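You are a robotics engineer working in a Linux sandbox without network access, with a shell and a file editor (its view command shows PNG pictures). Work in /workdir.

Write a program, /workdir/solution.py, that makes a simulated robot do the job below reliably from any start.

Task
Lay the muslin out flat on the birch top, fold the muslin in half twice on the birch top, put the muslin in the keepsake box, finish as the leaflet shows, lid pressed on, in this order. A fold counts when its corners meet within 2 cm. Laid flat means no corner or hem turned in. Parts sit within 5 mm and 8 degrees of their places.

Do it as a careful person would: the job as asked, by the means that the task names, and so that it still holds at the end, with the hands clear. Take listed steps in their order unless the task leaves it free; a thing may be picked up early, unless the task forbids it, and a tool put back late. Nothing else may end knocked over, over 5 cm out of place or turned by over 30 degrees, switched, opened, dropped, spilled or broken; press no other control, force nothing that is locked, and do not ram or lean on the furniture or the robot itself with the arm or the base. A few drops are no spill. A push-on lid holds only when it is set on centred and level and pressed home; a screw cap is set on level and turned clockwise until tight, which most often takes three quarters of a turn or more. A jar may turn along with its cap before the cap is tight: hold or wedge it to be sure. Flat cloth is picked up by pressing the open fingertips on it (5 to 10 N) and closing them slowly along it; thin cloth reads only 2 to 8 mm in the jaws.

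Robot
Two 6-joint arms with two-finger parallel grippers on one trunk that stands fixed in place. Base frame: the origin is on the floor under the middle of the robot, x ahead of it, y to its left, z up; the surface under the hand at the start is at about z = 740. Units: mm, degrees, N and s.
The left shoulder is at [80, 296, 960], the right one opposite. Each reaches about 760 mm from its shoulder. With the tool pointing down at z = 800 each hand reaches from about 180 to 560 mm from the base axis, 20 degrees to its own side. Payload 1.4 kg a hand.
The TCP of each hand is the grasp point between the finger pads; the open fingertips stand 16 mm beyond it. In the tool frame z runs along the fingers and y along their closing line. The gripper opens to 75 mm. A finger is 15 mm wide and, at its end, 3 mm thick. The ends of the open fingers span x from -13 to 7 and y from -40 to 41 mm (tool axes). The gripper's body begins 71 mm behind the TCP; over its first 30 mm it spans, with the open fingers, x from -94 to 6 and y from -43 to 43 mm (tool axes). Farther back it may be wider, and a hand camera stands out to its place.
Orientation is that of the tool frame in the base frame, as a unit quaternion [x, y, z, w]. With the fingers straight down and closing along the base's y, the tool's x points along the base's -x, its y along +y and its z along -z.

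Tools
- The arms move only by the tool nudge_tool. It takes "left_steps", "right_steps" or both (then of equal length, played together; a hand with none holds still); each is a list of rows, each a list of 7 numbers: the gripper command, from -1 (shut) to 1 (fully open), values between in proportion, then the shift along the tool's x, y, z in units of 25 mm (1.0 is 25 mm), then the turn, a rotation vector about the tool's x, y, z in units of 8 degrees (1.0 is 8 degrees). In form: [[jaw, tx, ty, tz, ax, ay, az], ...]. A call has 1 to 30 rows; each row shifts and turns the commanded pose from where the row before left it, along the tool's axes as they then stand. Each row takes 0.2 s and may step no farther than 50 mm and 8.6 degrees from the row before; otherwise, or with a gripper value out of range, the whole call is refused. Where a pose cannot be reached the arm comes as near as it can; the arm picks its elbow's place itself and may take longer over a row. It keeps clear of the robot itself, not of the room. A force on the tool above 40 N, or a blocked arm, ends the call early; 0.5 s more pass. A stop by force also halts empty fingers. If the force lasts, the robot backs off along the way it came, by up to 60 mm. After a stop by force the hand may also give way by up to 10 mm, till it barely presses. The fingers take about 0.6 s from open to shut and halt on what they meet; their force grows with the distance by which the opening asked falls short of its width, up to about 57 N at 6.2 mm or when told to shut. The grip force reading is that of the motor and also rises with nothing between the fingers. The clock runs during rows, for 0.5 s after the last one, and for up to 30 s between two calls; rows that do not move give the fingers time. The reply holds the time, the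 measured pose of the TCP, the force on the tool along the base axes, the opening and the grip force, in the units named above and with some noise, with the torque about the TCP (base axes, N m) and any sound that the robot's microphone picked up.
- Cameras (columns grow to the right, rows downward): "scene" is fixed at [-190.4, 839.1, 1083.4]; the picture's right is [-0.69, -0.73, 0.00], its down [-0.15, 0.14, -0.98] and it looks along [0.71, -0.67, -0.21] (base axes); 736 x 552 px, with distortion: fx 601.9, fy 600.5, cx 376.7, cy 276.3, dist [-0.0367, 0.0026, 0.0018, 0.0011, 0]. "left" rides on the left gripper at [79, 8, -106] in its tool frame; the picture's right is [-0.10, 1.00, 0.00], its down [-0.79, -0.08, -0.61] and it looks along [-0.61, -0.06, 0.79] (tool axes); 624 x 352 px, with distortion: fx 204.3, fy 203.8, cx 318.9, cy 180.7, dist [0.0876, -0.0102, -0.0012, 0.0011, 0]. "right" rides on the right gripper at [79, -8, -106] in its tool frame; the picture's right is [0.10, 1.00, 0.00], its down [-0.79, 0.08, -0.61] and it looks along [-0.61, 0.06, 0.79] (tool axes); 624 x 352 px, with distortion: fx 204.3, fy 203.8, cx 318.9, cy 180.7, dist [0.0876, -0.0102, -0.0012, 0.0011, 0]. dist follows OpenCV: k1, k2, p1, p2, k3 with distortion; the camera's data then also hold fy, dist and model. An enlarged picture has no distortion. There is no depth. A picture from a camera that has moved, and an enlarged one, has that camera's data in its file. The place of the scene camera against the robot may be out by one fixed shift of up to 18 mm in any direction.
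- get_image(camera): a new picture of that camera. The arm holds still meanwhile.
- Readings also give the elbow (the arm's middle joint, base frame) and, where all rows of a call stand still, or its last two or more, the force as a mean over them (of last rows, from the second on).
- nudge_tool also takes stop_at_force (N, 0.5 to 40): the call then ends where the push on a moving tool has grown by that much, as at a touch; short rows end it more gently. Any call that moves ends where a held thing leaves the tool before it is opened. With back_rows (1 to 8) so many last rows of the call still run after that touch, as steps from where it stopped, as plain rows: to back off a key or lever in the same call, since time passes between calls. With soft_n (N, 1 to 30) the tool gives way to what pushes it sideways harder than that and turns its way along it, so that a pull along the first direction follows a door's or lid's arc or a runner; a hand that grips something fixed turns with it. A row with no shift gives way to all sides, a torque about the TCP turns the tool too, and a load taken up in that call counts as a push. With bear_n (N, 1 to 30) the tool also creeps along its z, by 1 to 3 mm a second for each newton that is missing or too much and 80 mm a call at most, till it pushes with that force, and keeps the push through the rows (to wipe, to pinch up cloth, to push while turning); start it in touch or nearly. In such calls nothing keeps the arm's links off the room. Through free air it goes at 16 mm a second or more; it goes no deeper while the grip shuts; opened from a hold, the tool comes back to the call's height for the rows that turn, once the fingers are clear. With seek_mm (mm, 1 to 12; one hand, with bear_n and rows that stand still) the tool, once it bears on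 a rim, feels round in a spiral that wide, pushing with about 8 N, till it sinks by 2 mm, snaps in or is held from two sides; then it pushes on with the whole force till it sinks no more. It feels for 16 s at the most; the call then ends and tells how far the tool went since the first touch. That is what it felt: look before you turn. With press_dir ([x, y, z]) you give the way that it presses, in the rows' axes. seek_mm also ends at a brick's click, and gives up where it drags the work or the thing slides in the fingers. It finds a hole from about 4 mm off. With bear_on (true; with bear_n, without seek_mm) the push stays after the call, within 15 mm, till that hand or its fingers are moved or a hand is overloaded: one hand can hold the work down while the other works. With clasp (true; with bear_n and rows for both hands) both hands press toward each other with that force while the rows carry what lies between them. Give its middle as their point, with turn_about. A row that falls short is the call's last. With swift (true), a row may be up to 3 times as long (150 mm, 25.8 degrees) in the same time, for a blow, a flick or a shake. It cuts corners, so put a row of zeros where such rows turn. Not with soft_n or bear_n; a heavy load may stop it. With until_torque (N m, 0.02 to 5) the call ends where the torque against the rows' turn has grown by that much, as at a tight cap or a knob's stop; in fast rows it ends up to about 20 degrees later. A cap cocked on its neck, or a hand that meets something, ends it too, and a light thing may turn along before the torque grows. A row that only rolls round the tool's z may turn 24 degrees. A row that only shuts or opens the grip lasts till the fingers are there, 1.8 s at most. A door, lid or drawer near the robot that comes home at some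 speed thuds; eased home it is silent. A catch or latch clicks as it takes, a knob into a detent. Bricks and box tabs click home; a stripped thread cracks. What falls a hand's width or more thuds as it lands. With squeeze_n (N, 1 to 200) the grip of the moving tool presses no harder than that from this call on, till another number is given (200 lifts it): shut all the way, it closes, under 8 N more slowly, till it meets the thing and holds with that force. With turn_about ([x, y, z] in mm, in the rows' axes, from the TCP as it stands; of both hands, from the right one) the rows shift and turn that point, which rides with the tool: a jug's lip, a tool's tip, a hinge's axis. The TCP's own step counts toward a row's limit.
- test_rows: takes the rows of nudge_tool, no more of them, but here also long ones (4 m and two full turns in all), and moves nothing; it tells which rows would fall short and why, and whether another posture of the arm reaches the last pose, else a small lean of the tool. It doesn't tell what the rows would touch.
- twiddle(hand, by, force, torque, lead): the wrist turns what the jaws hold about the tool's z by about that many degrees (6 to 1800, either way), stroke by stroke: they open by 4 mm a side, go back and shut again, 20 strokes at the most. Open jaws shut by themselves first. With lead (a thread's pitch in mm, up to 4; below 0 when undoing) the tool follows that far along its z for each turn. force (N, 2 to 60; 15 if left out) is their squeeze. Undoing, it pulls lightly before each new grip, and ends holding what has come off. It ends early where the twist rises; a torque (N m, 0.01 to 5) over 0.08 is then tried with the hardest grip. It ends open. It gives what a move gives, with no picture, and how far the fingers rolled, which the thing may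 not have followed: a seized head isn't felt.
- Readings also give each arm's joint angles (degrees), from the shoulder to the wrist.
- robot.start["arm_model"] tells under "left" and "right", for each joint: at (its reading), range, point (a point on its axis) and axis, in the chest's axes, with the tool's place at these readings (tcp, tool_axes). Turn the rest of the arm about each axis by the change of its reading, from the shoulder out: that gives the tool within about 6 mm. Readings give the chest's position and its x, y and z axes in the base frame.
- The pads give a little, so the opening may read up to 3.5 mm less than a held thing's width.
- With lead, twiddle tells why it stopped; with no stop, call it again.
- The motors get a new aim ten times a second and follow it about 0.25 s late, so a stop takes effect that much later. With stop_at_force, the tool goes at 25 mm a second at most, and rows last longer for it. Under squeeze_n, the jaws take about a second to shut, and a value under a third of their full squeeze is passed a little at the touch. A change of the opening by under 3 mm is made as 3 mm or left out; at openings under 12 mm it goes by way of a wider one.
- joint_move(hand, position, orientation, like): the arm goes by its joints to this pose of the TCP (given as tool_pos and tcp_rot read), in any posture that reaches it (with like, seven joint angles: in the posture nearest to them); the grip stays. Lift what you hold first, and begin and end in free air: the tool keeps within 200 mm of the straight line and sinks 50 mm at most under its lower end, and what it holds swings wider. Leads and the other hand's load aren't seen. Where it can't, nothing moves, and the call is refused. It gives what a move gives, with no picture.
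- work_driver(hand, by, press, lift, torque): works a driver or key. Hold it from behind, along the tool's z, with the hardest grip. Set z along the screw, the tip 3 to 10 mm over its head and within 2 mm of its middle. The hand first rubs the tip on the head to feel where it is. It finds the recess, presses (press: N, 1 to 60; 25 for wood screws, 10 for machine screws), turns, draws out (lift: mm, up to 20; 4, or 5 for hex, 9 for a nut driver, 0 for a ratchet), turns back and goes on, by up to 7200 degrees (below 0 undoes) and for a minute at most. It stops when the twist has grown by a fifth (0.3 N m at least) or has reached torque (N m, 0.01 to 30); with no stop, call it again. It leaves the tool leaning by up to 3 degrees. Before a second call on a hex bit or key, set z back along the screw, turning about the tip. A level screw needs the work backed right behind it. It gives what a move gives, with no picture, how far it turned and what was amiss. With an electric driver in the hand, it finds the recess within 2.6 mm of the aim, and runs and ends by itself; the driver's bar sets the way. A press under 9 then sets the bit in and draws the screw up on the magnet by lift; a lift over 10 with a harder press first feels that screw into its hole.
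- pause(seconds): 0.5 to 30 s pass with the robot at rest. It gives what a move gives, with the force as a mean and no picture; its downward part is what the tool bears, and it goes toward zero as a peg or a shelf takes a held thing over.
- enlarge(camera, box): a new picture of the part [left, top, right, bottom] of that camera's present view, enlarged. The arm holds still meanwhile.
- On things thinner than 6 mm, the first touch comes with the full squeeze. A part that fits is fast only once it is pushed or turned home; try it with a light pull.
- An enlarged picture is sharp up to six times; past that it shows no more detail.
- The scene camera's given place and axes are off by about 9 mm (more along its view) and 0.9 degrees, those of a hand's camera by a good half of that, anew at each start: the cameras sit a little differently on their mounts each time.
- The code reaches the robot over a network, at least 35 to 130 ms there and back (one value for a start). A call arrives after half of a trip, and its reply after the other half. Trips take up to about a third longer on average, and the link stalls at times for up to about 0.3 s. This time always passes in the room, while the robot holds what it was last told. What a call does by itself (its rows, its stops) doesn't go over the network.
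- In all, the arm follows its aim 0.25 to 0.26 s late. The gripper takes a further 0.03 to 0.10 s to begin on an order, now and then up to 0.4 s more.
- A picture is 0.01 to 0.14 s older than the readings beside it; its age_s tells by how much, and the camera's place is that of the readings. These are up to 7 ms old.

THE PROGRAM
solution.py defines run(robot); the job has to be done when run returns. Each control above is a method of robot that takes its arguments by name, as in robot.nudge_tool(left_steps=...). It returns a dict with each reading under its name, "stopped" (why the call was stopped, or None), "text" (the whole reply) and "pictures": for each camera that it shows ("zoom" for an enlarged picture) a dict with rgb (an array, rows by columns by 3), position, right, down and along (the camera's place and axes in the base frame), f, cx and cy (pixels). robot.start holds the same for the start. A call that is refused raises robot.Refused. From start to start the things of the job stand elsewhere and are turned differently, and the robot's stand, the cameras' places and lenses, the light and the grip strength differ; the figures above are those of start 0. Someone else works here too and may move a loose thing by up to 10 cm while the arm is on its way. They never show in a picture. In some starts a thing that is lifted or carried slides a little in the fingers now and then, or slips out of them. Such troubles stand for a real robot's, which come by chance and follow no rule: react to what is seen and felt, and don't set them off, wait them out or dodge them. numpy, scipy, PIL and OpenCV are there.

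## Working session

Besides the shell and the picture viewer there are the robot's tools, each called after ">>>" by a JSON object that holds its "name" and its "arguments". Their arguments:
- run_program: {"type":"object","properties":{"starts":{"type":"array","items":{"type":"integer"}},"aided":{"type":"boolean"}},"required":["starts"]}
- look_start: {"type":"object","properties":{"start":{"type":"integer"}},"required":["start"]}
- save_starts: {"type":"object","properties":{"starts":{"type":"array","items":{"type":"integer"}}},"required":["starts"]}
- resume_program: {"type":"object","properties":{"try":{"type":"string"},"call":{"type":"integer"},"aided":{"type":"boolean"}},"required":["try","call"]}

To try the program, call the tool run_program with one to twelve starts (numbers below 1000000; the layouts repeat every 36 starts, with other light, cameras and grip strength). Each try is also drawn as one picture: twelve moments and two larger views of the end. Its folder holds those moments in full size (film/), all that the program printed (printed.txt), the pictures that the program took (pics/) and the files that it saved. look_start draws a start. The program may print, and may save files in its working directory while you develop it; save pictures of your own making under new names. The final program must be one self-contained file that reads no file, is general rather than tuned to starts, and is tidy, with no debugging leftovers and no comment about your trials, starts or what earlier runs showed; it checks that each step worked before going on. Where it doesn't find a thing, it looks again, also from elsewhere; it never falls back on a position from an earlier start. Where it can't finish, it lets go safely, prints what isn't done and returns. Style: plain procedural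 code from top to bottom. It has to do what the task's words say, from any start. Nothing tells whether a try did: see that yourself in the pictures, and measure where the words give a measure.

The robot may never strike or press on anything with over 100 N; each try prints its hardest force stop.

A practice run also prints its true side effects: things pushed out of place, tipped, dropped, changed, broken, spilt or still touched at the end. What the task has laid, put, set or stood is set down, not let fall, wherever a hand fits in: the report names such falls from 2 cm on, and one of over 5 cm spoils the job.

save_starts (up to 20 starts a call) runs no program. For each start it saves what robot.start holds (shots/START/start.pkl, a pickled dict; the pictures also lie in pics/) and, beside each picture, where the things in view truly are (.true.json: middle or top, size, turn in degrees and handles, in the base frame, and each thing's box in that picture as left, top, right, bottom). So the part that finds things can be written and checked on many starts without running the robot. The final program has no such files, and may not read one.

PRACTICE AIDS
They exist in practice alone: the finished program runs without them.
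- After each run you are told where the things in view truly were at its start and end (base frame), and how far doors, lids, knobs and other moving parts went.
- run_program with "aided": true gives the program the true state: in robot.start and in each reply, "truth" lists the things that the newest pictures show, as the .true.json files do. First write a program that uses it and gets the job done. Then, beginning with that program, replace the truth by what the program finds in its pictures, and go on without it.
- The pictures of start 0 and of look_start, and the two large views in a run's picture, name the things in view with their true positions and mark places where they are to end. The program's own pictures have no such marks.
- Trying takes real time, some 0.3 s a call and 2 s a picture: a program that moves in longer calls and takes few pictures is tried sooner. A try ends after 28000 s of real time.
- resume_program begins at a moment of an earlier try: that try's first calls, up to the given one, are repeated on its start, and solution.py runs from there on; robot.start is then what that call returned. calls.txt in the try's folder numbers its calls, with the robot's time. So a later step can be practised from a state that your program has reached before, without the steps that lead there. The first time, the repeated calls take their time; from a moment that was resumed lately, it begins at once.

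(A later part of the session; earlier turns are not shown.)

```bash
cd /workdir; cat src/p2_see.py; cat src/p5_job.py
```

```text
# ---------------------------------------------------------------- pictures

BALANCE = {}                                        # colour gains that give the wood one hue in both cameras
MOUNT = {}                                          # each camera's given pose in its tool's axes


def balance_colours(hand, rgb):
    pixels = cv2.blur(rgb.astype(np.float32), (3, 3)).reshape(-1, 3) + 4
    red, blue = np.log(pixels[:, 0] / pixels[:, 1]), np.log(pixels[:, 2] / pixels[:, 1])
    warm = (pixels[:, 0] > 70) & (red > .1) & (blue < -.2)
    warm &= blue < np.median(blue[warm])
    gains = np.exp([.17 - np.median(red[warm]), 0, -.33 - np.median(blue[warm])])
    BALANCE[hand] = (gains / np.median(pixels[warm, 1])).astype(np.float32)


def as_view(hand, shot):
    position, rotation = reading(hand)
    axes = np.array([shot['right'], shot['down'], shot['along']]).T
    return {'hand': hand, 'rgb': shot['rgb'] * BALANCE[hand], 'joints': joints(hand, reading(hand)),
            'mount': (rotation.T @ (shot['position'] - position), rotation.T @ axes),
            'focal': np.array([shot['f'], shot.get('fy', shot['f'])]), 'centre': np.array([shot['cx'], shot['cy']]),
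            'dist': np.array(shot.get('dist', np.zeros(5)), float)}


def picture(hand):
    return as_view(hand, STATE['robot'].get_image(camera=hand)['pictures'][hand])


def camera(view, error=None, play_in_joints=0):
    error = ERROR[view['hand']] if error is None else error
    position, rotation = true_pose(view['hand'], view['joints'] + play_in_joints, error)
    return position + rotation @ (view['mount'][0] + error[6:9]), rotation @ view['mount'][1] @ turn(error[9:12])


def project(view, points, eye=None):
    """Where points show in the picture; far outside it for those that the lens does not take in."""
    position, rotation = eye or camera(view)
    local = (points - position) @ rotation
    u, v = np.moveaxis(local[..., :2] / np.maximum(local[..., 2:], 1e-3), -1, 0)
    k1, k2, p1, p2, k3 = view['dist']
    r = np.minimum(u * u + v * v, 6)
    gain = 1 + r * (k1 + r * (k2 + r * k3))
    bent = [u * gain + 2 * p1 * u * v + p2 * (r + 2 * u * u), v * gain + p1 * (r + 2 * v * v) + 2 * p2 * u * v]
    return np.stack(bent, -1) * view['focal'] + view['centre']


def sample(image, pixels, outside=0.):
    return map_coordinates(image, [pixels[..., 1], pixels[..., 0]], order=1, cval=outside, output=float)


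def colour(view, name):
    """A map of the picture that is positive where it shows that colour."""
    if name not in view:
        r, g, b = np.moveaxis(cv2.GaussianBlur(view['rgb'], (0, 0), .7) + .03, -1, 0)
        red, blue = np.log(r / g), np.log(b / g)
        view[name] = {
            'dark': lambda: .36 - np.maximum(np.maximum(r, g), b),
            'blue': lambda: np.minimum(blue - red - .12, blue + .02),
            'green': lambda: np.minimum(-red - .04, .04 - blue),
            'red': lambda: red - blue / 2 - .62,
            'pink': lambda: np.minimum(red - .28, blue + .08),
            'wood': lambda: np.minimum(np.minimum(red - .03, .4 - red), -blue - .14),
            'white': lambda: .16 - np.hypot(red - .01, blue + .05),
            'grey': lambda: .2 - np.hypot(red + .05, blue - .02),
        }[name]()
        if name != 'dark':
            view[name] = np.minimum(view[name], .1 - colour(view, 'dark'))
    return view[name]


def ground(middle, size, z, step):
    """A level grid of points about middle; its rows go along x and its columns along y."""
    spans = [middle[i] + np.arange(-size[i] / 2, size[i] / 2 + step / 2, step) for i in range(2)]
    xs, ys = np.meshgrid(*spans, indexing='ij')
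    return np.dstack([xs, ys, np.full_like(xs, z)])


# ---------------------------------------------------------------- fitting shapes to outlines

def cuboid(size, spacing=6.):
    """Points on a cuboid's edges, each with the edge's direction and the normals of its two faces."""
    low, high = np.array([[-size[0] / 2, -size[1] / 2, 0], [size[0] / 2, size[1] / 2, size[2]]])
    axes, edges = np.eye(3), []
    for along, a, b in ((0, 1, 2), (1, 0, 2), (2, 0, 1)):
        for sign_a, sign_b in ((-1, -1), (-1, 1), (1, -1), (1, 1)):
            corner = np.where(axes[a] * sign_a + axes[b] * sign_b > 0, high, low)
            for run in np.arange(spacing / 2, size[along] - 1, spacing):
                edges.append([corner + axes[along] * run, axes[along], axes[a] * sign_a, axes[b] * sign_b])
    return np.array(edges)


def top_edges(edges):
    """Those edges of an upright shape that run round its top, made to count from every side."""
    top = edges[edges[:, 3, 2] + edges[:, 2, 2] > .5]
    return np.stack([top[:, 0], top[:, 1], 0 * top[:, 1] + Z, (top[:, 2] + top[:, 3] - Z) / 10 - Z], 1)


SIZE = {'box': (208, 208, 70), 'lid': (216, 216, 20), 'tray': (56, 199, 20), 'tin': (41, 41, 25), 'brick': (45, 25, 24)}
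SYMMETRY = {'box': 90, 'lid': 90, 'tray': 180, 'tin': 15, 'brick': 180}
COLOUR = {'box': 'blue', 'lid': 'blue', 'tray': 'white', 'tin': 'grey', 'brick': 'red'}
EDGES = {'box': cuboid(SIZE['box']), 'lid': cuboid(SIZE['lid']), 'brick': cuboid((44, 24, 23.5), 2.),
         'tray': top_edges(cuboid(SIZE['tray'], 3.)),
         'tin': top_edges(np.array([[20.1 * heading(a) + 25 * Z, heading(a + 90), heading(a), Z] for a in range(0, 360, 6)]))}
CONTRASTS = {                                       # other colours, and a mix of channels that falls toward them
    'blue': [(('wood', 'white'), (-1, 0, 1))],
    'white': [(('wood', 'white'), (0, 0, 1)), (('blue', 'green'), (1, 0, 0))],
    'grey': [(('wood',), (-1, 0, 1)), (('white', 'blue', 'green'), (1, 0, 0))],
    'red': [(('wood', 'white', 'blue', 'green'), (1, -1, 0))]}


def outline(view, edges, pose, eye):
    """Those edge points that bound the shape in this view: the points, their pixels and outward normals."""
    points = placed(edges[:, 0], pose)
    along, face_a, face_b = (edges[:, i] @ pose[1].T for i in (1, 2, 3))
    pixels = project(view, points, eye)
    keep = np.sum((eye[0] - points) * face_a, 1) * np.sum((eye[0] - points) * face_b, 1) < 0
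    keep &= np.all((pixels > 4) & (pixels < np.array(view['rgb'].shape[1::-1]) - 5), 1)
    points, pixels = points[keep], pixels[keep]
    normals = (project(view, points + along[keep], eye) - pixels)[:, ::-1] * [1, -1]
    outward = project(view, points + (face_a + face_b)[keep], eye) - pixels
    normals *= (np.sign(np.sum(normals * outward, 1)) / np.linalg.norm(normals, axis=1))[:, None]
    return edges[keep, 0], pixels, normals


def borders(view, expected, inner, outer, weights, reach):
    """Moves each outline point along its normal to where the inner colour meets an outer one."""
    points, pixels, normals = expected
    offsets = np.arange(-reach - 2.5, reach + 2.6, .5)
    line = pixels[:, None] + offsets[:, None] * normals[:, None]
    level = sample(view['rgb'] @ np.float32(weights), line)
    fall = level[:, 3:-7] - level[:, 7:-3]
    beyond = np.max([sample(colour(view, name), line) for name in outer], 0)
    valid = (sample(colour(view, inner), line)[:, :-10] > 0) & (beyond[:, 10:] > 0) & (fall > .05)
    offsets, rows = offsets[5:-5], np.arange(len(points))[:, None]
    best = np.argmax(fall * valid * (1 - .4 * abs(offsets) / reach), 1)[:, None]
    near = np.clip(best + np.arange(-2, 3), 0, len(offsets) - 1)
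    share = np.maximum(fall[rows, near] - fall[rows, best] / 2, 1e-9)
    found = pixels + normals * (np.sum(offsets[near] * share, 1) / share.sum(1))[:, None]
    keep = valid[rows, best].ravel()
    return points[keep], found[keep], normals[keep]


def seen_borders(view, name, pose, eye, reach):
    sunk = name == 'brick' and over('box', pose[0]) and 25 < pose[0][2] - TABLE < 50
    expected = outline(view, EDGES[name][EDGES[name][:, 0, 2] >= 18 * sunk], pose, eye)
    found = [borders(view, expected, COLOUR[name], *contrast, reach) for contrast in CONTRASTS[COLOUR[name]]]
    return [np.concatenate(part) for part in zip(*found)]


def gaps(view, seen, pose, eye):
    points, pixels, normals = seen
    return np.sum((project(view, placed(points, pose), eye) - pixels) * normals, 1)


def improve(misfit, x, scale):
    """One least-squares step. misfit gives gaps, of which the wide ones count less, and doubts in units of one."""
    gap, doubt = misfit(x)
    errors = np.r_[gap, doubt]
    slopes = np.array([np.concatenate(misfit(x + nudge)) - errors for nudge in np.eye(len(x)) * 1e-3]) / 1e-3
    weights = np.r_[.3 / (scale ** 2 + gap ** 2), np.ones(len(doubt))]
    return x - np.linalg.solve((slopes * weights) @ slopes.T, slopes @ (weights * errors))


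def nudged(pose, change):
    return pose[0] + change[:3], turn(change[3:6]) @ pose[1]


# ---------------------------------------------------------------- calibration

CALIBRATION_POSES = {                               # x, y, z, yaw, pitch, roll
    'left': [(290, 340, 990, -60, 30, 0), (290, 200, 1020, -80, -10, 20), (310, 280, 890, -80, 0, 30),
             (310, 120, 890, -60, 10, 30), (290, -30, 960, 20, -15, -10), (300, 70, 890, 40, -10, -30),
             (310, 340, 920, 70, -20, -30)],
    'right': [(290, -170, 890, -60, -20, 20), (300, 10, 890, -30, 0, -10), (320, 0, 950, 0, 10, 0),
              (380, -10, 960, 30, 10, 10), (300, -90, 900, 70, 30, -20), (260, -270, 970, 80, 20, 0),
              (290, -300, 900, 30, 20, 20)]}
BACKLASH = [.2, .08, .08, .15, .15, .15]
FINGER_ENDS = np.array([[5.3, -39.8, FINGERTIP], [5.3, 39.8, FINGERTIP]])


def square_matches(view, grid, step):
    """For each yaw and place on the grid, how well a blue square of the lid's size fits the view there."""
    pixels = project(view, grid)
    evidence = np.float32(sample(colour(view, 'blue'), pixels) > 0) - (sample(colour(view, 'wood'), pixels) > 0)
    local = ground((0, 0), (360, 360), 0, step)
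    matches = []
    for yaw in range(0, 90, 5):
        size = np.max(abs(local @ turn(yaw * Z)), -1)
        pattern = np.float32(size < 108) - 1.5 * np.float32((size > 112) & (size < 135))
        matches.append(cv2.filter2D(evidence, -1, pattern / np.sum(size < 108), borderType=cv2.BORDER_CONSTANT))
    return np.array(matches)


def rough_squares(views):
    """Rough poses of the two blue squares on the table: the box, which stands to the left, and the lid."""
    grid = ground((380, 0), (560, 1160), TABLE + 40, 8.)
    matches = np.array([square_matches(view, grid, 8.) for view in views])
    total, poses = np.maximum(matches.max(1), 0).sum(0), []
    for _ in range(2):
        middle = grid.reshape(-1, 3)[total.argmax()]
        yaw = 5. * np.maximum(matches[:, :, distance(grid, middle) < 50].max(2), 0).sum(0).argmax()
        poses.append((at_height(middle, TABLE), turn(wrap(yaw, 90) * Z)))
        total[distance(grid, middle) < 210] = 0
    return sorted(poses, key=lambda pose: -pose[0][1])


def finger_ends(views):
    """The pixels of the open fingers' ends, which stand still while the background changes."""
    zoom = 4
    level = np.percentile([view['rgb'][..., 0] for view in views], 70, axis=0).astype(np.float32)
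    level = cv2.resize(level, None, fx=zoom, fy=zoom, interpolation=cv2.INTER_CUBIC)
    ends = []
    for guess in project(views[0], FINGER_ENDS, views[0]['mount']):
        left, top = ((guess - 30) * zoom).astype(int)
        window = level[top:top + 60 * zoom, left:left + 60 * zoom]
        dark = np.uint8(window < (np.percentile(window, 3) + np.percentile(window, 65)) / 2)
        _, labels, stats, _ = cv2.connectedComponentsWithStats(dark)
        rows, columns = np.nonzero(labels == 1 + stats[1:, 4].argmax())
        ends.append([columns[rows <= rows.min() + zoom].mean() + left, rows.min() + top])
    return (np.array(ends) + .5) / zoom - .5


def fit_arms(views):
    """Finds both arms' errors, and the poses of box and lid, that explain all views. Gives the worst view's gap."""
    rough = rough_squares(views)
    own = {hand: [view for view in views if view['hand'] == hand] for hand in HANDS}
    ends = {hand: finger_ends(own[hand]) for hand in HANDS}
    arm = [.7, .7, 1, 2.5, 2.5, 2.5, 6, 6, 6, .4, .4, .4, 15, 6, 4]
    spread = np.r_[arm, arm, [50, 50, .7, .01, .01, 15], [50, 50, 6, 2, 2, 15], BACKLASH * len(views)]
    x = np.zeros(len(spread))

    def unpack(x):
        errors = {'left': x[:15], 'right': x[15:30]}
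        eyes = [camera(view, errors[view['hand']], play) for view, play in zip(views, x[42:].reshape(-1, 6))]
        return errors, [nudged(rough[0], x[30:36]), nudged(rough[1], x[36:42])], eyes

    def arm_doubts(hand, error):
        """The fingers' ends show where they are, and the readings are right within millimetres at rest."""
        view, q = own[hand][0], joints(hand, rest_pose(hand))
        eye = view['mount'][0] + error[6:9], view['mount'][1] @ turn(error[9:12])
        return np.r_[(project(view, FINGER_ENDS, eye) - ends[hand]).ravel() / .6,
                     (true_pose(hand, q, error)[0] - tool_pose(hand, q)[0]) / 4]

    def view_gaps(x):
        _, poses, eyes = unpack(x)
        return [np.concatenate([gaps(view, part, pose, eye) for part, pose in zip(both, poses)])
                for view, both, eye in zip(views, seen, eyes)]

    def misfit(x):
        return np.concatenate(view_gaps(x)), np.r_[x / spread, arm_doubts('left', x[:15]), arm_doubts('right', x[15:30])]

    for reach in (40, 30, 22, 15, 9, 5, 3, 3):
        _, poses, eyes = unpack(x)
        seen = [[seen_borders(view, name, pose, eye, reach) for name, pose in zip(('box', 'lid'), poses)]
                for view, eye in zip(views, eyes)]
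        x = improve(misfit, x, reach / 5)
    errors, (THINGS['box'], THINGS['lid']), _ = unpack(x)
    ERROR.update(errors)
    return max(np.median(abs(gap)) if len(gap) > 15 else np.inf for gap in view_gaps(x))


def calibrate():
    for _ in range(3):
        views = []
        for hand in HANDS:
            ERROR[hand] = np.zeros(15)
            park(hand, jaw=75)
        for hand in HANDS:
            for pose in CALIBRATION_POSES[hand]:
                move(hand, (np.array(pose[:3], float), downward(*pose[3:])), rest=2)
                views.append(picture(hand))
            park(hand)
        if fit_arms(views) < .5:
            return
    raise RuntimeError('the box and its lid were not found')


def begin(robot):
    STATE.update(robot=robot, reply=robot.start)
    for hand in HANDS:
        AIM[hand], JAW[hand] = reading(hand), 75.
        balance_colours(hand, robot.start['pictures'][hand]['rgb'])
        MOUNT[hand] = as_view(hand, robot.start['pictures'][hand])['mount']


# ---------------------------------------------------------------- the job

def slide_box(spot):
    """Draws the box along the table to that spot by its right wall."""
    for attempt in range(4):
        if not locate('left', 'box'):
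            break
        position, rotation = THINGS['box'] = THINGS['box'][0], seat('lid')[1]
        if distance(position, spot) < 12 and abs(bearing(rotation[:, 0])) < 4:
            park('left')
            return
        grasp = pitched('left', placed([-10, -102, 52], THINGS['box']), bearing(rotation[:, 0]))
        move('left', raised('left', grasp, 100), raised('left', grasp, 40), jaw=30)
        if lower('left', grasp) < 8:
            grip(['left'], 0)
            note_grasp('left', THINGS['box'])
            goal = hand_for((spot, np.eye(3)))
            move('left', corrected('left', goal, 1), step=15)
            home_in({'left': goal}, 3, 2)
            THINGS['box'] = upright((at_height(in_hand('left')[0], TABLE), in_hand('left')[1]))
            grip(['left'], 30)
        lift(['left'], 60)
    raise RuntimeError('the box could not be moved')


def clear_lane():
    """Moves the lid to the right and the box to the left, which leaves room for the muslin between them."""
    home = STATE['home'][0]
    STATE['middle'] = np.array([max(home[0] - 25, 320), max(home[1] - 315, -20), TABLE])
    for name in ('tray', 'tin', 'brick'):
        if not locate('right', name):
            raise RuntimeError(f'the {name} was not found')
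    x = max(home[0] - 65, 265)
    y = max([home[1] - 560] + [THINGS[name][0][1] + 148 for name in ('tin', 'brick') if THINGS[name][0][0] < x + 146])
    bring('lid', np.array([x, y, TABLE + 5]))
    tray_end = placed([[x, y, 0] for x in (-28, 28) for y in (-100, 100)], THINGS['tray'])[:, 1].max()
    STATE['lane'] = np.array([max(home[0] - 105, 255), max(home[1] - 225, tray_end + 170), TABLE])
    slide_box(home + 110 * Y)
```

```bash
cd /workdir; cat src/p4_parts.py
```

```text
# ---------------------------------------------------------------- finding the parts

STANDING = (10, 10, 2, 4, 4, 10)                    # how far a pose may be off: shifts and turns
FALLEN = (15, 15, 12, 15, 15, 15)
LEVEL = (15, 15, .7, .1, .1, 10)
IN_HAND = (4, 4, 3, 5, 5, 5)


def over(name, points, margin=0.):
    """Which points lie within a thing's outline, seen from above."""
    return np.all(abs((points - THINGS[name][0]) @ THINGS[name][1])[..., :2] < np.divide(SIZE[name][:2], 2) + margin, -1)


def resting_heights(name, points):
    """About how high a thing would stand at these points."""
    if name == 'box':
        return np.full(points.shape[:-1], TABLE)
    in_box = {'lid': 62, 'tray': 38}.get(name) or np.where('tray' in THINGS and over('tray', points), 44, 14)
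    return TABLE + np.where(over('box', points), in_box, 3)


def roundness(view, pixels, radius):
    """How well the picture's edges run round each point of a grid, at that many cells from it."""
    slopes = [np.gradient(cv2.GaussianBlur(np.log(sample(view['rgb'][..., i], pixels) + .1), (0, 0), .6)) for i in (0, 2)]
    field = sum((a + 1j * b) ** 2 for a, b in slopes) / (sum(a * a + b * b for a, b in slopes) + .002)
    local = ground((0, 0), (24, 24), 0, 1)[..., :2] @ [1, 1j]
    ring = (abs(abs(local) - radius) < .8) * np.exp(2j * np.angle(local))
    return sum(cv2.filter2D(part(field), -1, part(ring) / abs(ring).sum()) for part in (np.real, np.imag))


def search(name, views, target):
    """The pose in which a thing best explains the views, best near target, and how well (up to 1)."""
    size, step, own = np.array(SIZE[name]), 6. if COLOUR[name] == 'blue' else 2.5, COLOUR[name]
    grid = ground(STATE['home'][0] + [55, -320, 0], (430, 970), TABLE, step)
    grid[..., 2] = resting_heights(name, grid)
    pixels = [project(view, grid + size[2] * (.5 if name == 'brick' else .95) * Z) for view in views]
    others = {'blue': ['wood'], 'red': ['wood', 'white', 'blue', 'green']}.get(own, ['wood', 'blue', 'green', 'red'])
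    votes = np.array([np.where(sample(colour(view, own), at) > 0, 1, -1 * np.any(
        [sample(colour(view, hue), at) > 0 for hue in others], 0)) for view, at in zip(views, pixels)])
    evidence = np.float32(votes.sum(0) / np.maximum(abs(votes).sum(0), 1))
    alike = {'box': 'lid', 'lid': 'box', 'tin': 'tray'}.get(name)
    if alike and not over('box', THINGS['tray' if name == 'tin' else 'lid'][0], 108 * (name != 'tin')):
        evidence[over(alike, grid)] = 0
    local, matches = ground((0, 0), [2 * step * np.ceil(size.max() * .75 / step + 6)] * 2, 0, step), {}
    for yaw in range(0, SYMMETRY[name], 6 if size.max() > 100 else 15):
        beyond = np.max((abs(local @ turn(yaw * Z)) - size / 2)[..., :2], -1) + step * (name == 'tin')
        inside, ring = beyond < 0, (beyond > 2 * step) & (beyond < 5 * step)
        pattern = np.float32(inside / inside.sum() - ring / ring.sum()) / 2
        matches[yaw] = cv2.filter2D(evidence, -1, pattern, borderType=cv2.BORDER_CONSTANT)
    if name == 'tin':
        rings = [cv2.dilate(roundness(view, at, size[0] / 2 / step), np.ones((3, 3))) for view, at in zip(views, pixels)]
        matches[0] = np.where(over('box', grid), np.mean(rings, 0) * (evidence > 0) * .8, matches[0])
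    unlikely = np.maximum(distance(grid, target) - 120, 0) / 700
    yaw = max(matches, key=lambda yaw: np.max(matches[yaw] - unlikely))
    best = np.argmax(matches[yaw] - unlikely)
    return (grid.reshape(-1, 3)[best], turn(wrap(yaw, SYMMETRY[name]) * Z)), matches[yaw].flat[best]


def fit(name, views, pose, spread, reaches=(9, 7, 5, 3, 3)):
    """Moves a pose until the thing's outline lies on its borders, in the last view's frame. None if they don't bear it out."""
    spread = np.r_[spread, .4, 1.5 * np.tile(BACKLASH, len(views) - 1)]
    x = np.zeros(len(spread))

    def eyes(x):
        return [camera(view, None, play) for view, play in zip(views, [*x[7:].reshape(-1, 6), 0])]

    def view_gaps(x):
        return [gaps(view, part, nudged(pose, x), eye) + x[6] for view, part, eye in zip(views, seen, eyes(x))]

    for reach in reaches:
        seen = [seen_borders(view, name, nudged(pose, x), eye, reach) for view, eye in zip(views, eyes(x))]
        x = improve(lambda x: (np.concatenate(view_gaps(x)), x / spread), x, reach / 5)
    counts = [np.sum(abs(gap) < 1.2) for gap in view_gaps(x)]
    STATE['fit'] = [int(c) for c in counts], [len(g) for g in view_gaps(x)], round(float(x[6]), 2)
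    return nudged(pose, x) if counts[-1] >= 18 and min(counts) >= 8 and sum(counts) >= 20 * len(views) else None


def look(hand, target, yaw, back=135):
    """A picture, taken facing about along yaw, that shows the target just short of the fingertips."""
    tries = [(splay, pitch, roll) for splay in range(-45, 46, 15) for pitch in range(-32, 50, 8) for roll in (0, 12, 24)]
    for splay, pitch, roll in sorted(tries, key=lambda option: np.dot(np.square(option), (1, 1, 2))):
        rotation = downward(yaw + splay, pitch, -roll)
        pose = target - rotation @ [25 - back / 3, 0, back], rotation
        if reachable(hand, pose, 5) and clear(pose, 75, 20):
            move(hand, pose, jaw=75, rest=2)
            break
    return picture(hand)


def doubt(name, pose):
    return LEVEL if name == 'box' else FALLEN if over('box', pose[0], SIZE[name][1] / 2) else STANDING


def recognise(name, views, target):
    pose, match = search(name, views, target)
    STATE['match'] = match
    guesses = [(pose[0], turn(yaw * Z) @ pose[1]) for yaw in range(0, 180, 45 if name == 'brick' else 180) if match > .5]
    if name != 'box' and name in THINGS and over('box', THINGS[name][0]):
        guesses.append(THINGS[name])
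    fits = list(filter(None, (fit(name, views, guess, doubt(name, guess)) for guess in guesses)))
    if fits:
        THINGS[name] = max(fits, key=lambda pose: sum(len(seen_borders(view, name, pose, camera(view), 2)[0]) for view in views))
    return bool(fits)


def locate(hand, name):
    """Looks for a thing where it was last seen and then all over the hand's side. Gives the views that show it."""
    home = STATE['home'][0]
    places = [(THINGS[name][0] + SIZE[name][2] / 2 * Z, 200 if COLOUR[name] == 'blue' else 135)] if name in THINGS else []
    places += [(home + [x, y, 0], 200) for y in {'left': (-260, 0), 'right': (-620, -340)}[hand] for x in (180, 30)]
    for target, back in places:
        views = [look(hand, target, azimuth(hand, target) / 2 + splay, back) for splay in (-20, 20)]
        if recognise(name, views, target):
            return views
    return None


# ---------------------------------------------------------------- carrying the parts

GRIPS = {                                           # how high the fingers end; the thing's width at each yaw of the hand
    'tray': (7, {0: 49.3, 180: 49.3}), 'brick': (13, {0: 25, 90: 45, 180: 25, 270: 45}),
    'tin': (12, dict.fromkeys(range(0, 360, 15), 41)), 'lid': (27, dict.fromkeys(range(0, 360, 15), 27.5))}


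def upright(pose):
    return pose[0], turn(bearing(pose[1][:, 0]) * Z)


def facing(rotation):
    return bearing(rotation[:, 1]) - 90


def grasp_options(hand, name, final):
    """Ways of taking a thing, each with a cost: the hand's pose, the thing's width there, and the opening."""
    (height, widths), (position, rotation) = GRIPS[name], THINGS[name]
    for side, width in widths.items():
        yaw = bearing(rotation[:, 0]) + side
        away, crosswise = wrap(yaw - azimuth(hand, position)), width > min(widths.values())
        if abs(away) > 115 or final and crosswise:
            continue
        ends = placed(height * Z, THINGS[name]) - 8 * (name == 'tray') * heading(yaw)
        cost = 400 * crosswise + (wrap(yaw) if final else away / 2) ** 2 / 10
        for pitch in range(-40, 41, 5):
            for roll in (0, -8, 8, -16, 16, -24, 24):
                axes = downward(yaw, pitch, roll)
                for room, extra in ((26, 0), (14, 300)):
                    yield cost + extra + pitch ** 2 + 6 * roll ** 2, (ends - axes @ [0, 0, FINGERTIP], axes), width, min(width + room, 75)


def plan(hand, name, goal, final):
    """A way of taking a thing, and the thing's pose at the goal, that the arm reaches with room to spare."""
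    start = upright(THINGS[name])
    period = SYMMETRY[name] if final or COLOUR[name] in ('blue', 'white') else 15

    def free(pose, jaw):
        return reachable(hand, pose, 5) and reachable(hand, (pose[0] + 45 * Z, pose[1]), 2) and clear(pose, jaw, 3, name)

    for _, grasp, width, jaw in sorted(grasp_options(hand, name, final), key=lambda option: option[0]):
        if free(grasp, jaw):
            spins = [goal[1] @ turn(k * Z) @ start[1].T for k in range(0, 360, period)]
            spin = min(spins, key=lambda spin: abs(wrap(facing(spin @ grasp[1]) - (not final) * azimuth(hand, goal[0]) / 2)))
            end = goal[0] + spin @ (grasp[0] - start[0]), spin @ grasp[1]
            if reachable(hand, end, 5) if final else free(end, jaw):
                return grasp, width, jaw, (goal[0], spin @ start[1])
    return None


def lower(hand, pose, beyond=0.):
    """Lowers the hand in short steps to that pose, or beyond it, till it is held up. Gives how much too high it stays."""
    before = where(hand)[0][2], aimed(hand)[0][2]
    while aimed(hand)[0][2] > before[1] - 13:
        z = where(hand)[0][2]
        rest = z - pose[0][2] + beyond
        step = min(rest, np.clip(rest - 30, 4, 12))
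        if rest < 1.5 or not move(hand, corrected(hand, (at_height(pose[0], z - step), pose[1])), step=8):
            break
        if where(hand)[0][2] < before[0] - 2:
            before = where(hand)[0][2], aimed(hand)[0][2]
    return where(hand)[0][2] - pose[0][2]


def holds(hand):
    return JAW[hand] == 0 and abs(opening(hand) + 1 - STATE['width']) < 4.5


def note_grasp(hand, pose):
    position, rotation = where(hand)
    STATE['grasp'] = rotation.T @ (pose[0] - position), rotation.T @ pose[1]


def in_hand(hand):
    """Where the held thing is."""
    pose = where(hand)
    return placed(STATE['grasp'][0], pose), pose[1] @ STATE['grasp'][1]


def hand_for(pose, above=0.):
    """The hand's pose that brings the held thing to that pose, or so far above it."""
    rotation = pose[1] @ STATE['grasp'][1].T
    return pose[0] + above * Z - rotation @ STATE['grasp'][0], rotation


def release(hand, room):
    """Stops pressing, opens the fingers by that much beyond the thing's width, and lifts them off it."""
    if aimed(hand)[0][2] < where(hand)[0][2] - 4:
        move(hand, where(hand), step=12)
    grip([hand], min(STATE['width'] + room, 75))
    lift([hand], 30, step=10)
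    lift([hand], 60)


def take(hand, name, goal, final=False):
    """Finds a thing and takes it. Gives the pose that it is to have at the goal, or None."""
    views = locate(hand, name)
    way = views and plan(hand, name, goal, final)
    if not way:
        return None
    grasp, _, jaw, _ = way
    move(hand, raised(hand, grasp, 100), raised(hand, grasp, 50), jaw=jaw, rest=2)
    seen = fit(name, views + [picture(hand)], THINGS[name], doubt(name, THINGS[name]), (5, 3, 3))
    if not seen:
        return None
    THINGS[name] = seen
    grasp, STATE['width'], jaw, goal = plan(hand, name, goal, final) or way
    move(hand, raised(hand, grasp, 50), raised(hand, grasp, 30), step=20, jaw=jaw)
    if lower(hand, grasp) < 5:
        grip([hand], 0)
        note_grasp(hand, upright(seen))
    if holds(hand):
        return goal
    release(hand, jaw - STATE['width'])
    return None


def carry(hand, name, *poses):
    """Moves the hand through these poses. False, with the hand lifted, if the thing has slipped out of it."""
    for pose in poses:
        move(hand, leaning(hand, *pose), step=22)
        position, rotation = upright(in_hand(hand))
        THINGS[name] = at_height(position, resting_heights(name, position)), rotation
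        if not holds(hand):
            release(hand, 20)
            return False
    return True


def set_down(hand, name, goal):
    """Carries the held thing low over the table to that pose and sets it down."""
    height = 90 if over('box', THINGS[name][0], SIZE[name][1] / 2) else 42
    up = at_height(aimed(hand)[0], hand_for(goal, height)[0][2]), aimed(hand)[1]
    if not carry(hand, name, up, hand_for(goal, height), hand_for(goal, 18)):
        return False
    lower(hand, hand_for(goal), 12)
    release(hand, 20)
    THINGS[name] = goal
    return True


def bring(name, spot):
    """Sets a thing down at that spot, with the hand on its side or else with the other one."""
    for attempt in range(7):
        hand = HANDS[(THINGS[name][0][1] < STATE['middle'][1] + 50) != (attempt % 3 == 2)]
        goal = take(hand, name, (spot, np.eye(3)))
        done = goal and set_down(hand, name, goal)
        park(hand)
        if done:
            return
    raise RuntimeError(f'the {name} could not be moved')


# ---------------------------------------------------------------- packing

SEATS = {'tray': (70.8, 0, 36), 'tin': (69.5, 0, 39.5), 'brick': (69, 81.2, 39.5), 'lid': (0, 0, 55)}
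HOVER = {'tray': 48, 'tin': 30, 'brick': 30, 'lid': 42}


def seat(name, like=None):
    """A part's place in the box, turned as nearly like that pose as its symmetry allows."""
    yaw = wrap(bearing(THINGS['box'][1][:, 0]), 90)
    spin = 0 if like is None else bearing(like[1][:, 0]) - yaw
    position = placed(SEATS[name], (THINGS['box'][0], turn(yaw * Z)))
    return position, turn((yaw + spin - wrap(spin, SYMMETRY[name])) * Z)


def look_at_held(name):
    """Notes from a picture how the held part truly sits in the hand. Gives that view."""
    view = picture('left')
    seen = fit(name, [view], in_hand('left'), IN_HAND)
    if seen:
        note_grasp('left', seen)
    say('    held', bool(seen), STATE['fit'], STATE['grasp'][0])
    return view


def insert(name, goal):
    """Lines the held part up over its place and lowers it. True if it has come down all the way."""
    for _ in range(4):
        home_in({'left': hand_for(goal, HOVER[name])}, .8, 2)
        THINGS['box'] = fit('box', [look_at_held(name)], THINGS['box'], (1.5, 4, .5, .1, .1, 1)) or THINGS['box']
        goal = seat(name, goal)
        say('   off', in_hand('left')[0] - goal[0], turn_vector(in_hand('left')[1] @ goal[1].T), 'box', STATE['fit'], THINGS['box'][0])
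        if np.all(abs(in_hand('left')[0] - goal[0])[:2] < [2, .6]) or not holds('left'):
            break
    short = 4 * (name == 'brick')                   # the fingers don't fit into the brick's compartment
    high = holds('left') and lower('left', hand_for(goal, short), 0 if short else 10)
    say('   lowered', high, in_hand('left')[0] - goal[0]); picture('left'); report(name)
    return holds('left') and -7 < high < 3.5


def hook_lid(goal):
    """Lowers the tilted lid's near right corner past the box's, draws it against the box, and levels it there."""
    def hand_at(across, height, tilt):
        return hand_for((goal[0] + [across, across, height], turn(tilt * unit(X - Y)) @ goal[1]))

    move('left', hand_at(-6, 42, 5))
    home_in({'left': hand_at(-6, 42, 5)}, 2, 2)
    look_at_held('lid')
    lower('left', hand_at(-6, 19, 5))
    say('   hook', in_hand('left')[0] - goal[0], turn_vector(in_hand('left')[1] @ goal[1].T)); picture('left'); report('lid')
    for way in ((-2, 19, 5), (2, 19, 5), (5, 19, 5), (6, 16, 4), (7, 13, 2.5), (8, 10, 1), (9, 7, 0), (9, 4, 0)):
        move('left', corrected('left', hand_at(*way)), step=8)
        say('    way', way, in_hand('left')[0] - goal[0], turn_vector(in_hand('left')[1] @ goal[1].T))
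    high = holds('left') and lower('left', (at_height(where('left')[0], hand_at(0, 0, 0)[0][2]), hand_at(0, 0, 0)[1]), 10)
    say('   lowered', high, in_hand('left')[0] - goal[0]); picture('left'); report('lid')
    THINGS['box'] = at_height(in_hand('left')[0], TABLE), THINGS['box'][1]
    return holds('left') and high < 2


def press_home():
    """Pushes the held lid down, harder and harder, until it snaps on."""
    for _ in range(8):
        if STATE['snapped'] or not shift('left', -8 * Z, step=8, rest=1):
            break
    say('   pressed', where('left')[0] - aimed('left')[0], STATE['reply']['left_wrist_force'])
    return STATE['snapped']


def seated(name):
    """Whether the part is seen to sit in its place."""
    views = [look('left', seat(name)[0] + SIZE[name][2] * Z, yaw, 170 if name == 'lid' else 120) for yaw in (-25, 15)]
    THINGS['box'] = fit('box', views, THINGS['box'], LEVEL) or THINGS['box']
    goal = seat(name)
    seen = fit(name, views, goal, (3, 3, 4, 6, 6, 4), (6, 4, 3, 3))
    say('   seated?', STATE['fit'], seen and (seen[0] - goal[0], turn_vector(seen[1] @ goal[1].T))); report(name, 'PACKED')
    THINGS[name] = seen or goal
    return bool(seen) and np.linalg.norm(seen[0] - goal[0]) < 5 and np.linalg.norm(turn_vector(seen[1] @ goal[1].T)) < 7


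def pack(name):
    """Takes a part with the left hand and sets it in its place. True if it then sits there."""
    goal = take('left', name, seat(name), True)
    if not goal:
        return False
    hover = hand_for(goal, 97 - SEATS[name][2])
    if not carry('left', name, raised('left', aimed('left'), 25)):
        return False
    look_at_held(name)
    beside = hover[0] + (placed([0, -125 - SIZE[name][1] / 2, 0], THINGS['box']) - goal[0])[1] * Y
    if not carry('left', name, (beside, hover[1]), hover):
        return False
    for _ in range(3):
        if not carry('left', name, hand_for(goal, HOVER[name])):
            return False
        if hook_lid(goal) and press_home() if name == 'lid' else insert(name, goal):
            release('left', 6)
            return seated(name) and (name != 'lid' or STATE['snapped'])
    if holds('left'):
        set_down('left', name, (STATE['middle'], goal[1]))
    return False


def put_in_place(name):
    for _ in range(6):
        if distance(THINGS[name][0], STATE['middle']) > 40:
            bring(name, STATE['middle'])
        locate('left', 'box')
        done = pack(name) or over('box', THINGS[name][0]) and name != 'lid' and seated(name)
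        park('left')
        if done:
            return
    raise RuntimeError(f'the {name} is not in its place')
```

```bash
cd /workdir; cat dev/mk.sh; cat dev/dbg.py src/dbg.py 2>/dev/null; cat dev/x0.py dev/x1.py dev/c4.py dev/c5.py dev/e26.py dev/e40.py; cat dev/st3.py; cat dev/rs.sh
```

```text
cd /workdir; cat src/p[1-8]*.py > dev/sol.py; F=""; for n in "$@"; do F="$F dev/$n.py"; done; cat dev/sol.py dev/dbg.py dev/x0.py $F > solution.py; python3 -m py_compile solution.py; date


# ================= development layer
import pickle, time, traceback
np.set_printoptions(precision=1, suppress=True, linewidth=220)
DBG = {'views': [], 'calls': 0, 'truth': {}, 'marks': {}}
def say(*a):
    if 'out' not in DBG: DBG['out'] = open('out.txt', 'w')
    print(f"[{DBG['calls']} t{STATE['reply']['time_s']:.0f}]", *a, file=DBG['out'], flush=True)
def callers(): return [f.name for f in traceback.extract_stack() if f.name not in ('<module>', 'run', 'main', 'call', 'callers', 'as_view', 'picture', '<listcomp>', 'play')][-5:]
class Proxy:
    def __init__(self, robot): self.robot = robot; self.start = robot.start; self.Refused = robot.Refused; self.note(robot.start)
    def note(self, r):
        if 'truth' in r: DBG['truth'].update({t['name']: t for t in r['truth']})
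    def __getattr__(self, name):
        def call(**k):
            try: r = getattr(self.robot, name)(**k)
            except self.Refused as e: say('  REFUSED', name, str(e)[:200], callers()); raise
            DBG['calls'] += 1; self.note(r)
            if name in ('nudge_tool', 'joint_move', 'pause'):
                odd = [l[:230] for l in r['text'].split('\n') if not l.startswith(('left_', 'right_', 'chest', 'time_s', 'truth', 'head', 'stops so far')) and 'joints allow' not in l]
                if odd: say('  !!', name, odd, callers(), *[(h, joints(h, AIM[h]), np.array(r[h + '_joint angles'])) for h in HANDS if h + '_steps' in k])
            return r
        return call
_as_view = as_view
def as_view(hand, shot):
    v = _as_view(hand, shot)
    DBG['views'].append(dict({k: w for k, w in v.items() if k != 'rgb'}, png=cv2.imencode('.png', shot['rgb'])[1], gain=BALANCE[hand], call=DBG['calls'],
        tag=callers(), truth=dict(DBG['truth']), things=dict(THINGS), jaw=JAW.get(hand), t=STATE['reply']['time_s']))
    return v
def muslin(tag=''):
    m = DBG['truth'].get('muslin', {})
    say(tag, 'muslin', ' '.join(f'({c[0]:.0f},{c[1]:.0f},{c[2] - 740:.0f})' for c in m.get('own_corners', [])), m.get('lies_open'), m.get('top_z'), {k: v for k, v in m.items() if 'fold' in k})
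    return np.array(m.get('own_corners'))
def state(hand, tag=''):
    r = STATE['reply']; say(' ', tag, hand, where(hand)[0], 'aim', aimed(hand)[0], 'F', r.get(hand + '_mean force', r[hand + '_wrist_force']), 'w', opening(hand), r[hand + '_grip_force'])
def mark(name):
    DBG['marks'][name] = pickle.dumps(dict(call=DBG['calls'], AIM=AIM, JAW=JAW, ERROR=ERROR, THINGS=THINGS, BALANCE=BALANCE, MOUNT=MOUNT, STATE={k: v for k, v in STATE.items() if k not in ('robot', 'reply')})); say('MARK', name)
def restore(robot, blob):
    d = pickle.loads(blob); STATE.update(robot=robot, reply=robot.start)
    for k in ('AIM', 'JAW', 'ERROR', 'THINGS', 'BALANCE', 'MOUNT', 'STATE'): globals()[k].update(d[k])
def run(robot):
    t = time.time()
    try: main(Proxy(robot))
    except Exception: say(traceback.format_exc()); print('EXC', traceback.format_exc().split('\n')[-2])
    finally:
        say('end; real', round(time.time() - t))
        pickle.dump(dict(views=DBG['views'], error=ERROR, things=THINGS, mount=MOUNT, marks=DBG['marks'], state={k: v for k, v in STATE.items() if k not in ('robot', 'reply')}, extra=DBG.get('extra')), open('log.pkl', 'wb'))
STARTS = {-190.4: 0, -1076.1: 1, -183.2: 2, -150.0: 3, 141.5: 4, 91.3: 5, 145.1: 6, -69.2: 7, 124.0: 8, -431.3: 9, -166.3: 10, 167.9: 11, -263.1: 12, -59.2: 13, -333.3: 14, -29.3: 15, -257.6: 16, 33.6: 17, -447.9: 18, 11.2: 19, -254.6: 20, -1.5: 21, -322.0: 22, 37.2: 23, -107.8: 24, -93.2: 25, -201.4: 26, -19.9: 27, -260.4: 28, 120.2: 29, 113.9: 30, 21.8: 31, 89.6: 32, -731.4: 33, 38.0: 34, -196.0: 35}
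def start_no(robot):
    return STARTS[round(float(robot.start['pictures']['scene']['position'][0]), 1)]
def T(name): return np.array(DBG['truth'][name]['centre'])
def lid_aside():
    box = THINGS['box'][0]; picture('right'); pos = at_height(T('keepsake lid'), THINGS['lid'][0][2]); rot = THINGS['lid'][1]; yaw = wrap(bearing(rot[:, 0]), 90)
    x = max(box[0] - 65, 265); y = box[1] - 560
    for n in ('toy brick', 'tooth tin'):
        if T(n)[0] < x + 108 + 38: y = max(y, T(n)[1] + 108 + 40)
    for _ in range(2):
        pose = pitched('right', pos + 25 * Z, (10 + yaw / 2) if x > 290 else 82 + yaw)
        move('right', raised('right', pose, 45), jaw=55); picture('right'); pos = at_height(T('keepsake lid'), pos[2])
    home_in({'right': raised('right', pose, 45)}, 3)
    move('right', pose, step=20); home_in({'right': pose}); grip(['right'], 0)
    goal = np.array([x, y, pose[0][2]]), turn(-yaw * Z) @ pose[1]
    move('right', raised('right', pose, 40), raised('right', goal, 40), step=25); home_in({'right': raised('right', goal, 40)}, 4)
    shift('right', -48 * Z, step=15); grip(['right'], 55); shift('right', 60 * Z); say('lid', goal[0], T('keepsake lid'), DBG['truth']['keepsake lid']['yaw'])
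    THINGS['lid'] = at_height(goal[0], 746), np.eye(3)
def prepare(robot):
    begin(robot); calibrate(); STATE['home'] = THINGS['box']; b = THINGS['box'][0]; STATE['misses'] = 0
    THINGS['tray'] = at_height(T('little tray'), 746), turn(wrap(DBG['truth']['little tray']['yaw'] + 90, 180) * Z)
    y = max(b[1] - 225, placed([[-28, 100, 0], [28, 100, 0]], THINGS['tray'])[:, 1].max() + 170)
    STATE['lane'] = np.array([max(b[0] - 105, 255), y, TABLE])
    for _ in range(3):
        lid_aside(); park('right'); picture('right')
        if distance(T('keepsake lid'), THINGS['lid'][0]) < 15: break
        THINGS['lid'] = THINGS['lid'][0], turn(DBG['truth']['keepsake lid']['yaw'] * Z)
    pass; slide_box(np.array([b[0], y + 288, TABLE])); park('left')
def grips(): return [(opening(h), STATE['reply'][h + '_grip_force']) for h in HANDS]
def logged(name, after=None):
    f = globals()[name]
    def g(*a, **k):
        r = f(*a, **k); (after or (lambda r, *a, **k: say(' ', name, '->', r, [x for x in a if isinstance(x, (tuple, bool, int, float, np.floating))])))(r, *a, **k); return r
    globals()[name] = g
def _seen(r):
    views, edge = r; STATE['n'] = STATE.get('n', -1) + 1; muslin('look %d' % STATE['n']); mark('look%d' % STATE['n'])
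    say('   area %.2f' % spread(edge), 'size', rectangle(edge)[1], *(('gaps', np.array([c[2] for c in corners(edge).values()]).round(), 'off', off_square(edge)) if is_square(edge) or STATE.get('folding') else ('tips', [(t[0][:2].round().astype(int).tolist(), round(float(t[2]), 1)) for t in tips(views, edge)])))
logged('see_muslin', _seen)
logged('pinch', lambda r, p, *a, **k: say('  pinch', r, grips(), *[(q[0].round(), round(bearing(-q[1][:, 0])), round(np.degrees(np.arccos(-q[1][2, 2])))) for q in p.values()]))
logged('hang', lambda r, *a: (say('  span %.0f' % span(), grips()), muslin('hang')))
logged('best_pair', lambda r, *a: say('  side', r[1]))
for n in ('shake_out', 'pull_corner', 'fetch_muslin', 'fold_once', 'fold_again', 'smooth_corner', 'stow_muslin'):
    if n in globals(): logged(n)
_grip = grip
def grip(hands, *w, **k):
    _grip(hands, *w, **k)
    if w[-1] == 0: say('   shut', [opening(h) for h in hands])
def meet(tag):
    C = np.array(DBG['truth']['muslin']['own_corners']); D = np.linalg.norm(C[:, None] - C, axis=-1); muslin(tag); say('MEET', tag, D[np.triu_indices(4, 1)].round())
def off_square(edge):
    C = np.array(DBG['truth']['muslin']['own_corners']); return np.array([np.linalg.norm(C - c[0] - Z, axis=1).min() for c in corners(edge).values()]).round()
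logged('press_down', lambda r, hands: say('   pressed', [(round(where(h)[0][2] - 756), round(aimed(h)[0][2] - where(h)[0][2])) for h in hands]))
NAMES = {'box': 'keepsake box', 'lid': 'keepsake lid', 'tray': 'little tray', 'tin': 'tooth tin', 'brick': 'toy brick'}
def report(name, tag='truth'):
    t = DBG['truth'].get(NAMES[name]); b = DBG['truth'].get('keepsake box')
    if t and b: say('   ', tag, name, np.array(t['centre']) - b['centre'], t['yaw'], t['tilt'], t['foot_top_z'], 'box', b['centre'], b['yaw'])
def off_truth(name):
    t = DBG['truth'].get(NAMES[name])
    if not t or name not in THINGS: return ''
    c = placed([0, 0, {'lid': 23.5}.get(name, SIZE[name][2] / 2)], THINGS[name])
    return f"err {c - t['centre']} yaw {wrap(bearing(THINGS[name][1][:, 0]) - t['yaw'] - 90, SYMMETRY[name]):.1f} tilt {np.degrees(np.arccos(THINGS[name][1][2, 2])):.0f}/{t['tilt']}"
def logged(name, after=None):
    f = globals()[name]
    def g(*a, **k):
        r = f(*a, **k); (after or (lambda r, *a, **k: say(' ', name, '->', r if isinstance(r, (bool, type(None))) else '.', [x for x in a if isinstance(x, (str, tuple, bool, int, float, np.floating)) and np.isscalar(x)])))(r, *a, **k); return r
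    globals()[name] = g
def slant(R):
    yaw = bearing(R[:, 1]) - 90; z = turn(-yaw * Z) @ R[:, 2]; return np.round([yaw, np.degrees(np.arcsin(z[0])), np.degrees(np.arcsin(z[1]))])
logged('recognise', lambda r, name, *a: say('  recognise', name, r, round(float(STATE['match']), 2), STATE.get('fit'), off_truth(name)))
logged('plan', lambda r, hand, name, *a: say('   plan', hand, name, r and (r[0][0], slant(r[0][1]), r[1:3]), off_truth(name), STATE.get('fit')))
logged('take', lambda r, hand, name, *a: say('  take', hand, name, bool(r), opening(hand), STATE.get('grasp', [0])[0]))
for n in ('set_down', 'pack'): logged(n)
def main(robot):
    s = start_no(robot); prepare(robot); i = [0, 8, 22, 26, 31, 29, 14, 5, 15, 33].index(s)
    STATE.update(stroke=(4, 0)[i // 2 % 2], tries=16, trail=(1, -1)[i % 2], inset=(46, 54, 62)[i % 3]); say('variant', STATE['stroke'], STATE['trail'], STATE['inset'])
    edge = flatten(); say('FLAT'); mark('flat'); STATE['folding'] = 1
    for name, f in (('once', fold_once), ('twice', fold_again)):
        for _ in range(3):
            before = spread(edge); ok = f(edge); views, edge = see_muslin()
            if ok or spread(edge) < before * .9: break
        meet(name); mark(name)
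    for _ in range(3):
        if stow_muslin(edge): break
        views, edge = see_muslin()
    move('left', leaning('left', placed([-20, 0, 200], THINGS['box']), downward(0, 10)), jaw=75, rest=2); picture('left'); meet('stowed'); mark('stowed')
def main(robot):
    begin(robot); calibrate(); STATE['home'] = THINGS['box']; b = THINGS['box'][0]; STATE['shirt'] = np.zeros((0, 3))
    m = at_height(T('muslin'), TABLE)
    pose = pitched('left', m + 6 * Z, -40); move('left', raised('left', pose, 100), jaw=75); move('left', pose, step=15); grip(['left'], 0)
    pose = pitched('left', b + [205, -215, 30], -20); lift(['left'], 60); move('left', pose); grip(['left'], 75); lift(['left'], 100); park('left'); muslin()
    clear_lane(); slide_box(b); mark('ready')
    for name in ('tray', 'tin', 'brick', 'lid'):
        put_in_place(name); mark(name); say('DONE', name)
import re,sys,glob
for f in sorted([f for r in sys.argv[1].split(',') for f in glob.glob(f'/workdir/runs/{int(r):03d}_start*/out.txt')],key=lambda f:int(f.split('start')[-1].split('/')[0])):
    s=f.split('start')[-1].split('/')[0]; o=[]
    for l in open(f):
        if '!!' in l: o.append('!'+('S' if 'left the' in l else 'F' if 'force' in l else 'R' if 'as far' in l or 'short' in l else '?'))
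        elif ' look ' in l and 'muslin' in l: o.append(l.split('look ')[1].split()[0]+':'+l.split(') ')[-1].split()[0][1:])
        elif ' gaps ' in l: o.append('g'+l.split('gaps')[1].split('off')[0].replace('.','').replace('[ ','[').replace('  ',' ').strip().replace(' ',','))
        elif 'take_end' in l: o.append(('T' if 'True' in l else 't')+('n' if ' -1 ' in l else 'f')+''.join(c for c,w in (('<','left'),('>','right')) if w in l))
        elif 'smooth_corner' in l: o.append('S'+('n' if '(-1' in l else 'f')+('<' if 'left' in l else '>'))
        elif 'fold_' in l or 'stow_' in l: o.append('F' if 'True' in l else 'f')
        elif 'variant' in l: o.append('('+l.split('variant ')[1].strip()+')')
        elif '  pinch False' in l: o.append('x')
        elif '  side' in l: o.append('s'+l.split()[-1][:-2])
        elif 'shake_out ->' in l: o.append(('L' if 'True' in l else 'l')+('-' if '[-1' in l else ''))
        elif 'pull_corner ->' in l: o.append(('C' if '-> True' in l else 'c')+('h' if 'True]' in l else ''))
        elif 'MEET' in l: o.append(l.split('MEET')[1].strip().replace('. ',' '))
        elif 'fetch' in l or 'FLAT' in l or 'Error' in l or 'fold_' in l: o.append(' '.join(l.split()[2:5]))
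    print(s,' '.join(o))
for d in /workdir/runs/$1_start*; do echo == $d; grep -h '!!\|PACKED\|False\|pressed\|Error' $d/out.txt | grep -v 'recognise\|    held' | cut -c1-130; grep -h 'lowered' $d/out.txt | awk '{printf "%.1f ", $4}'; echo; done
```

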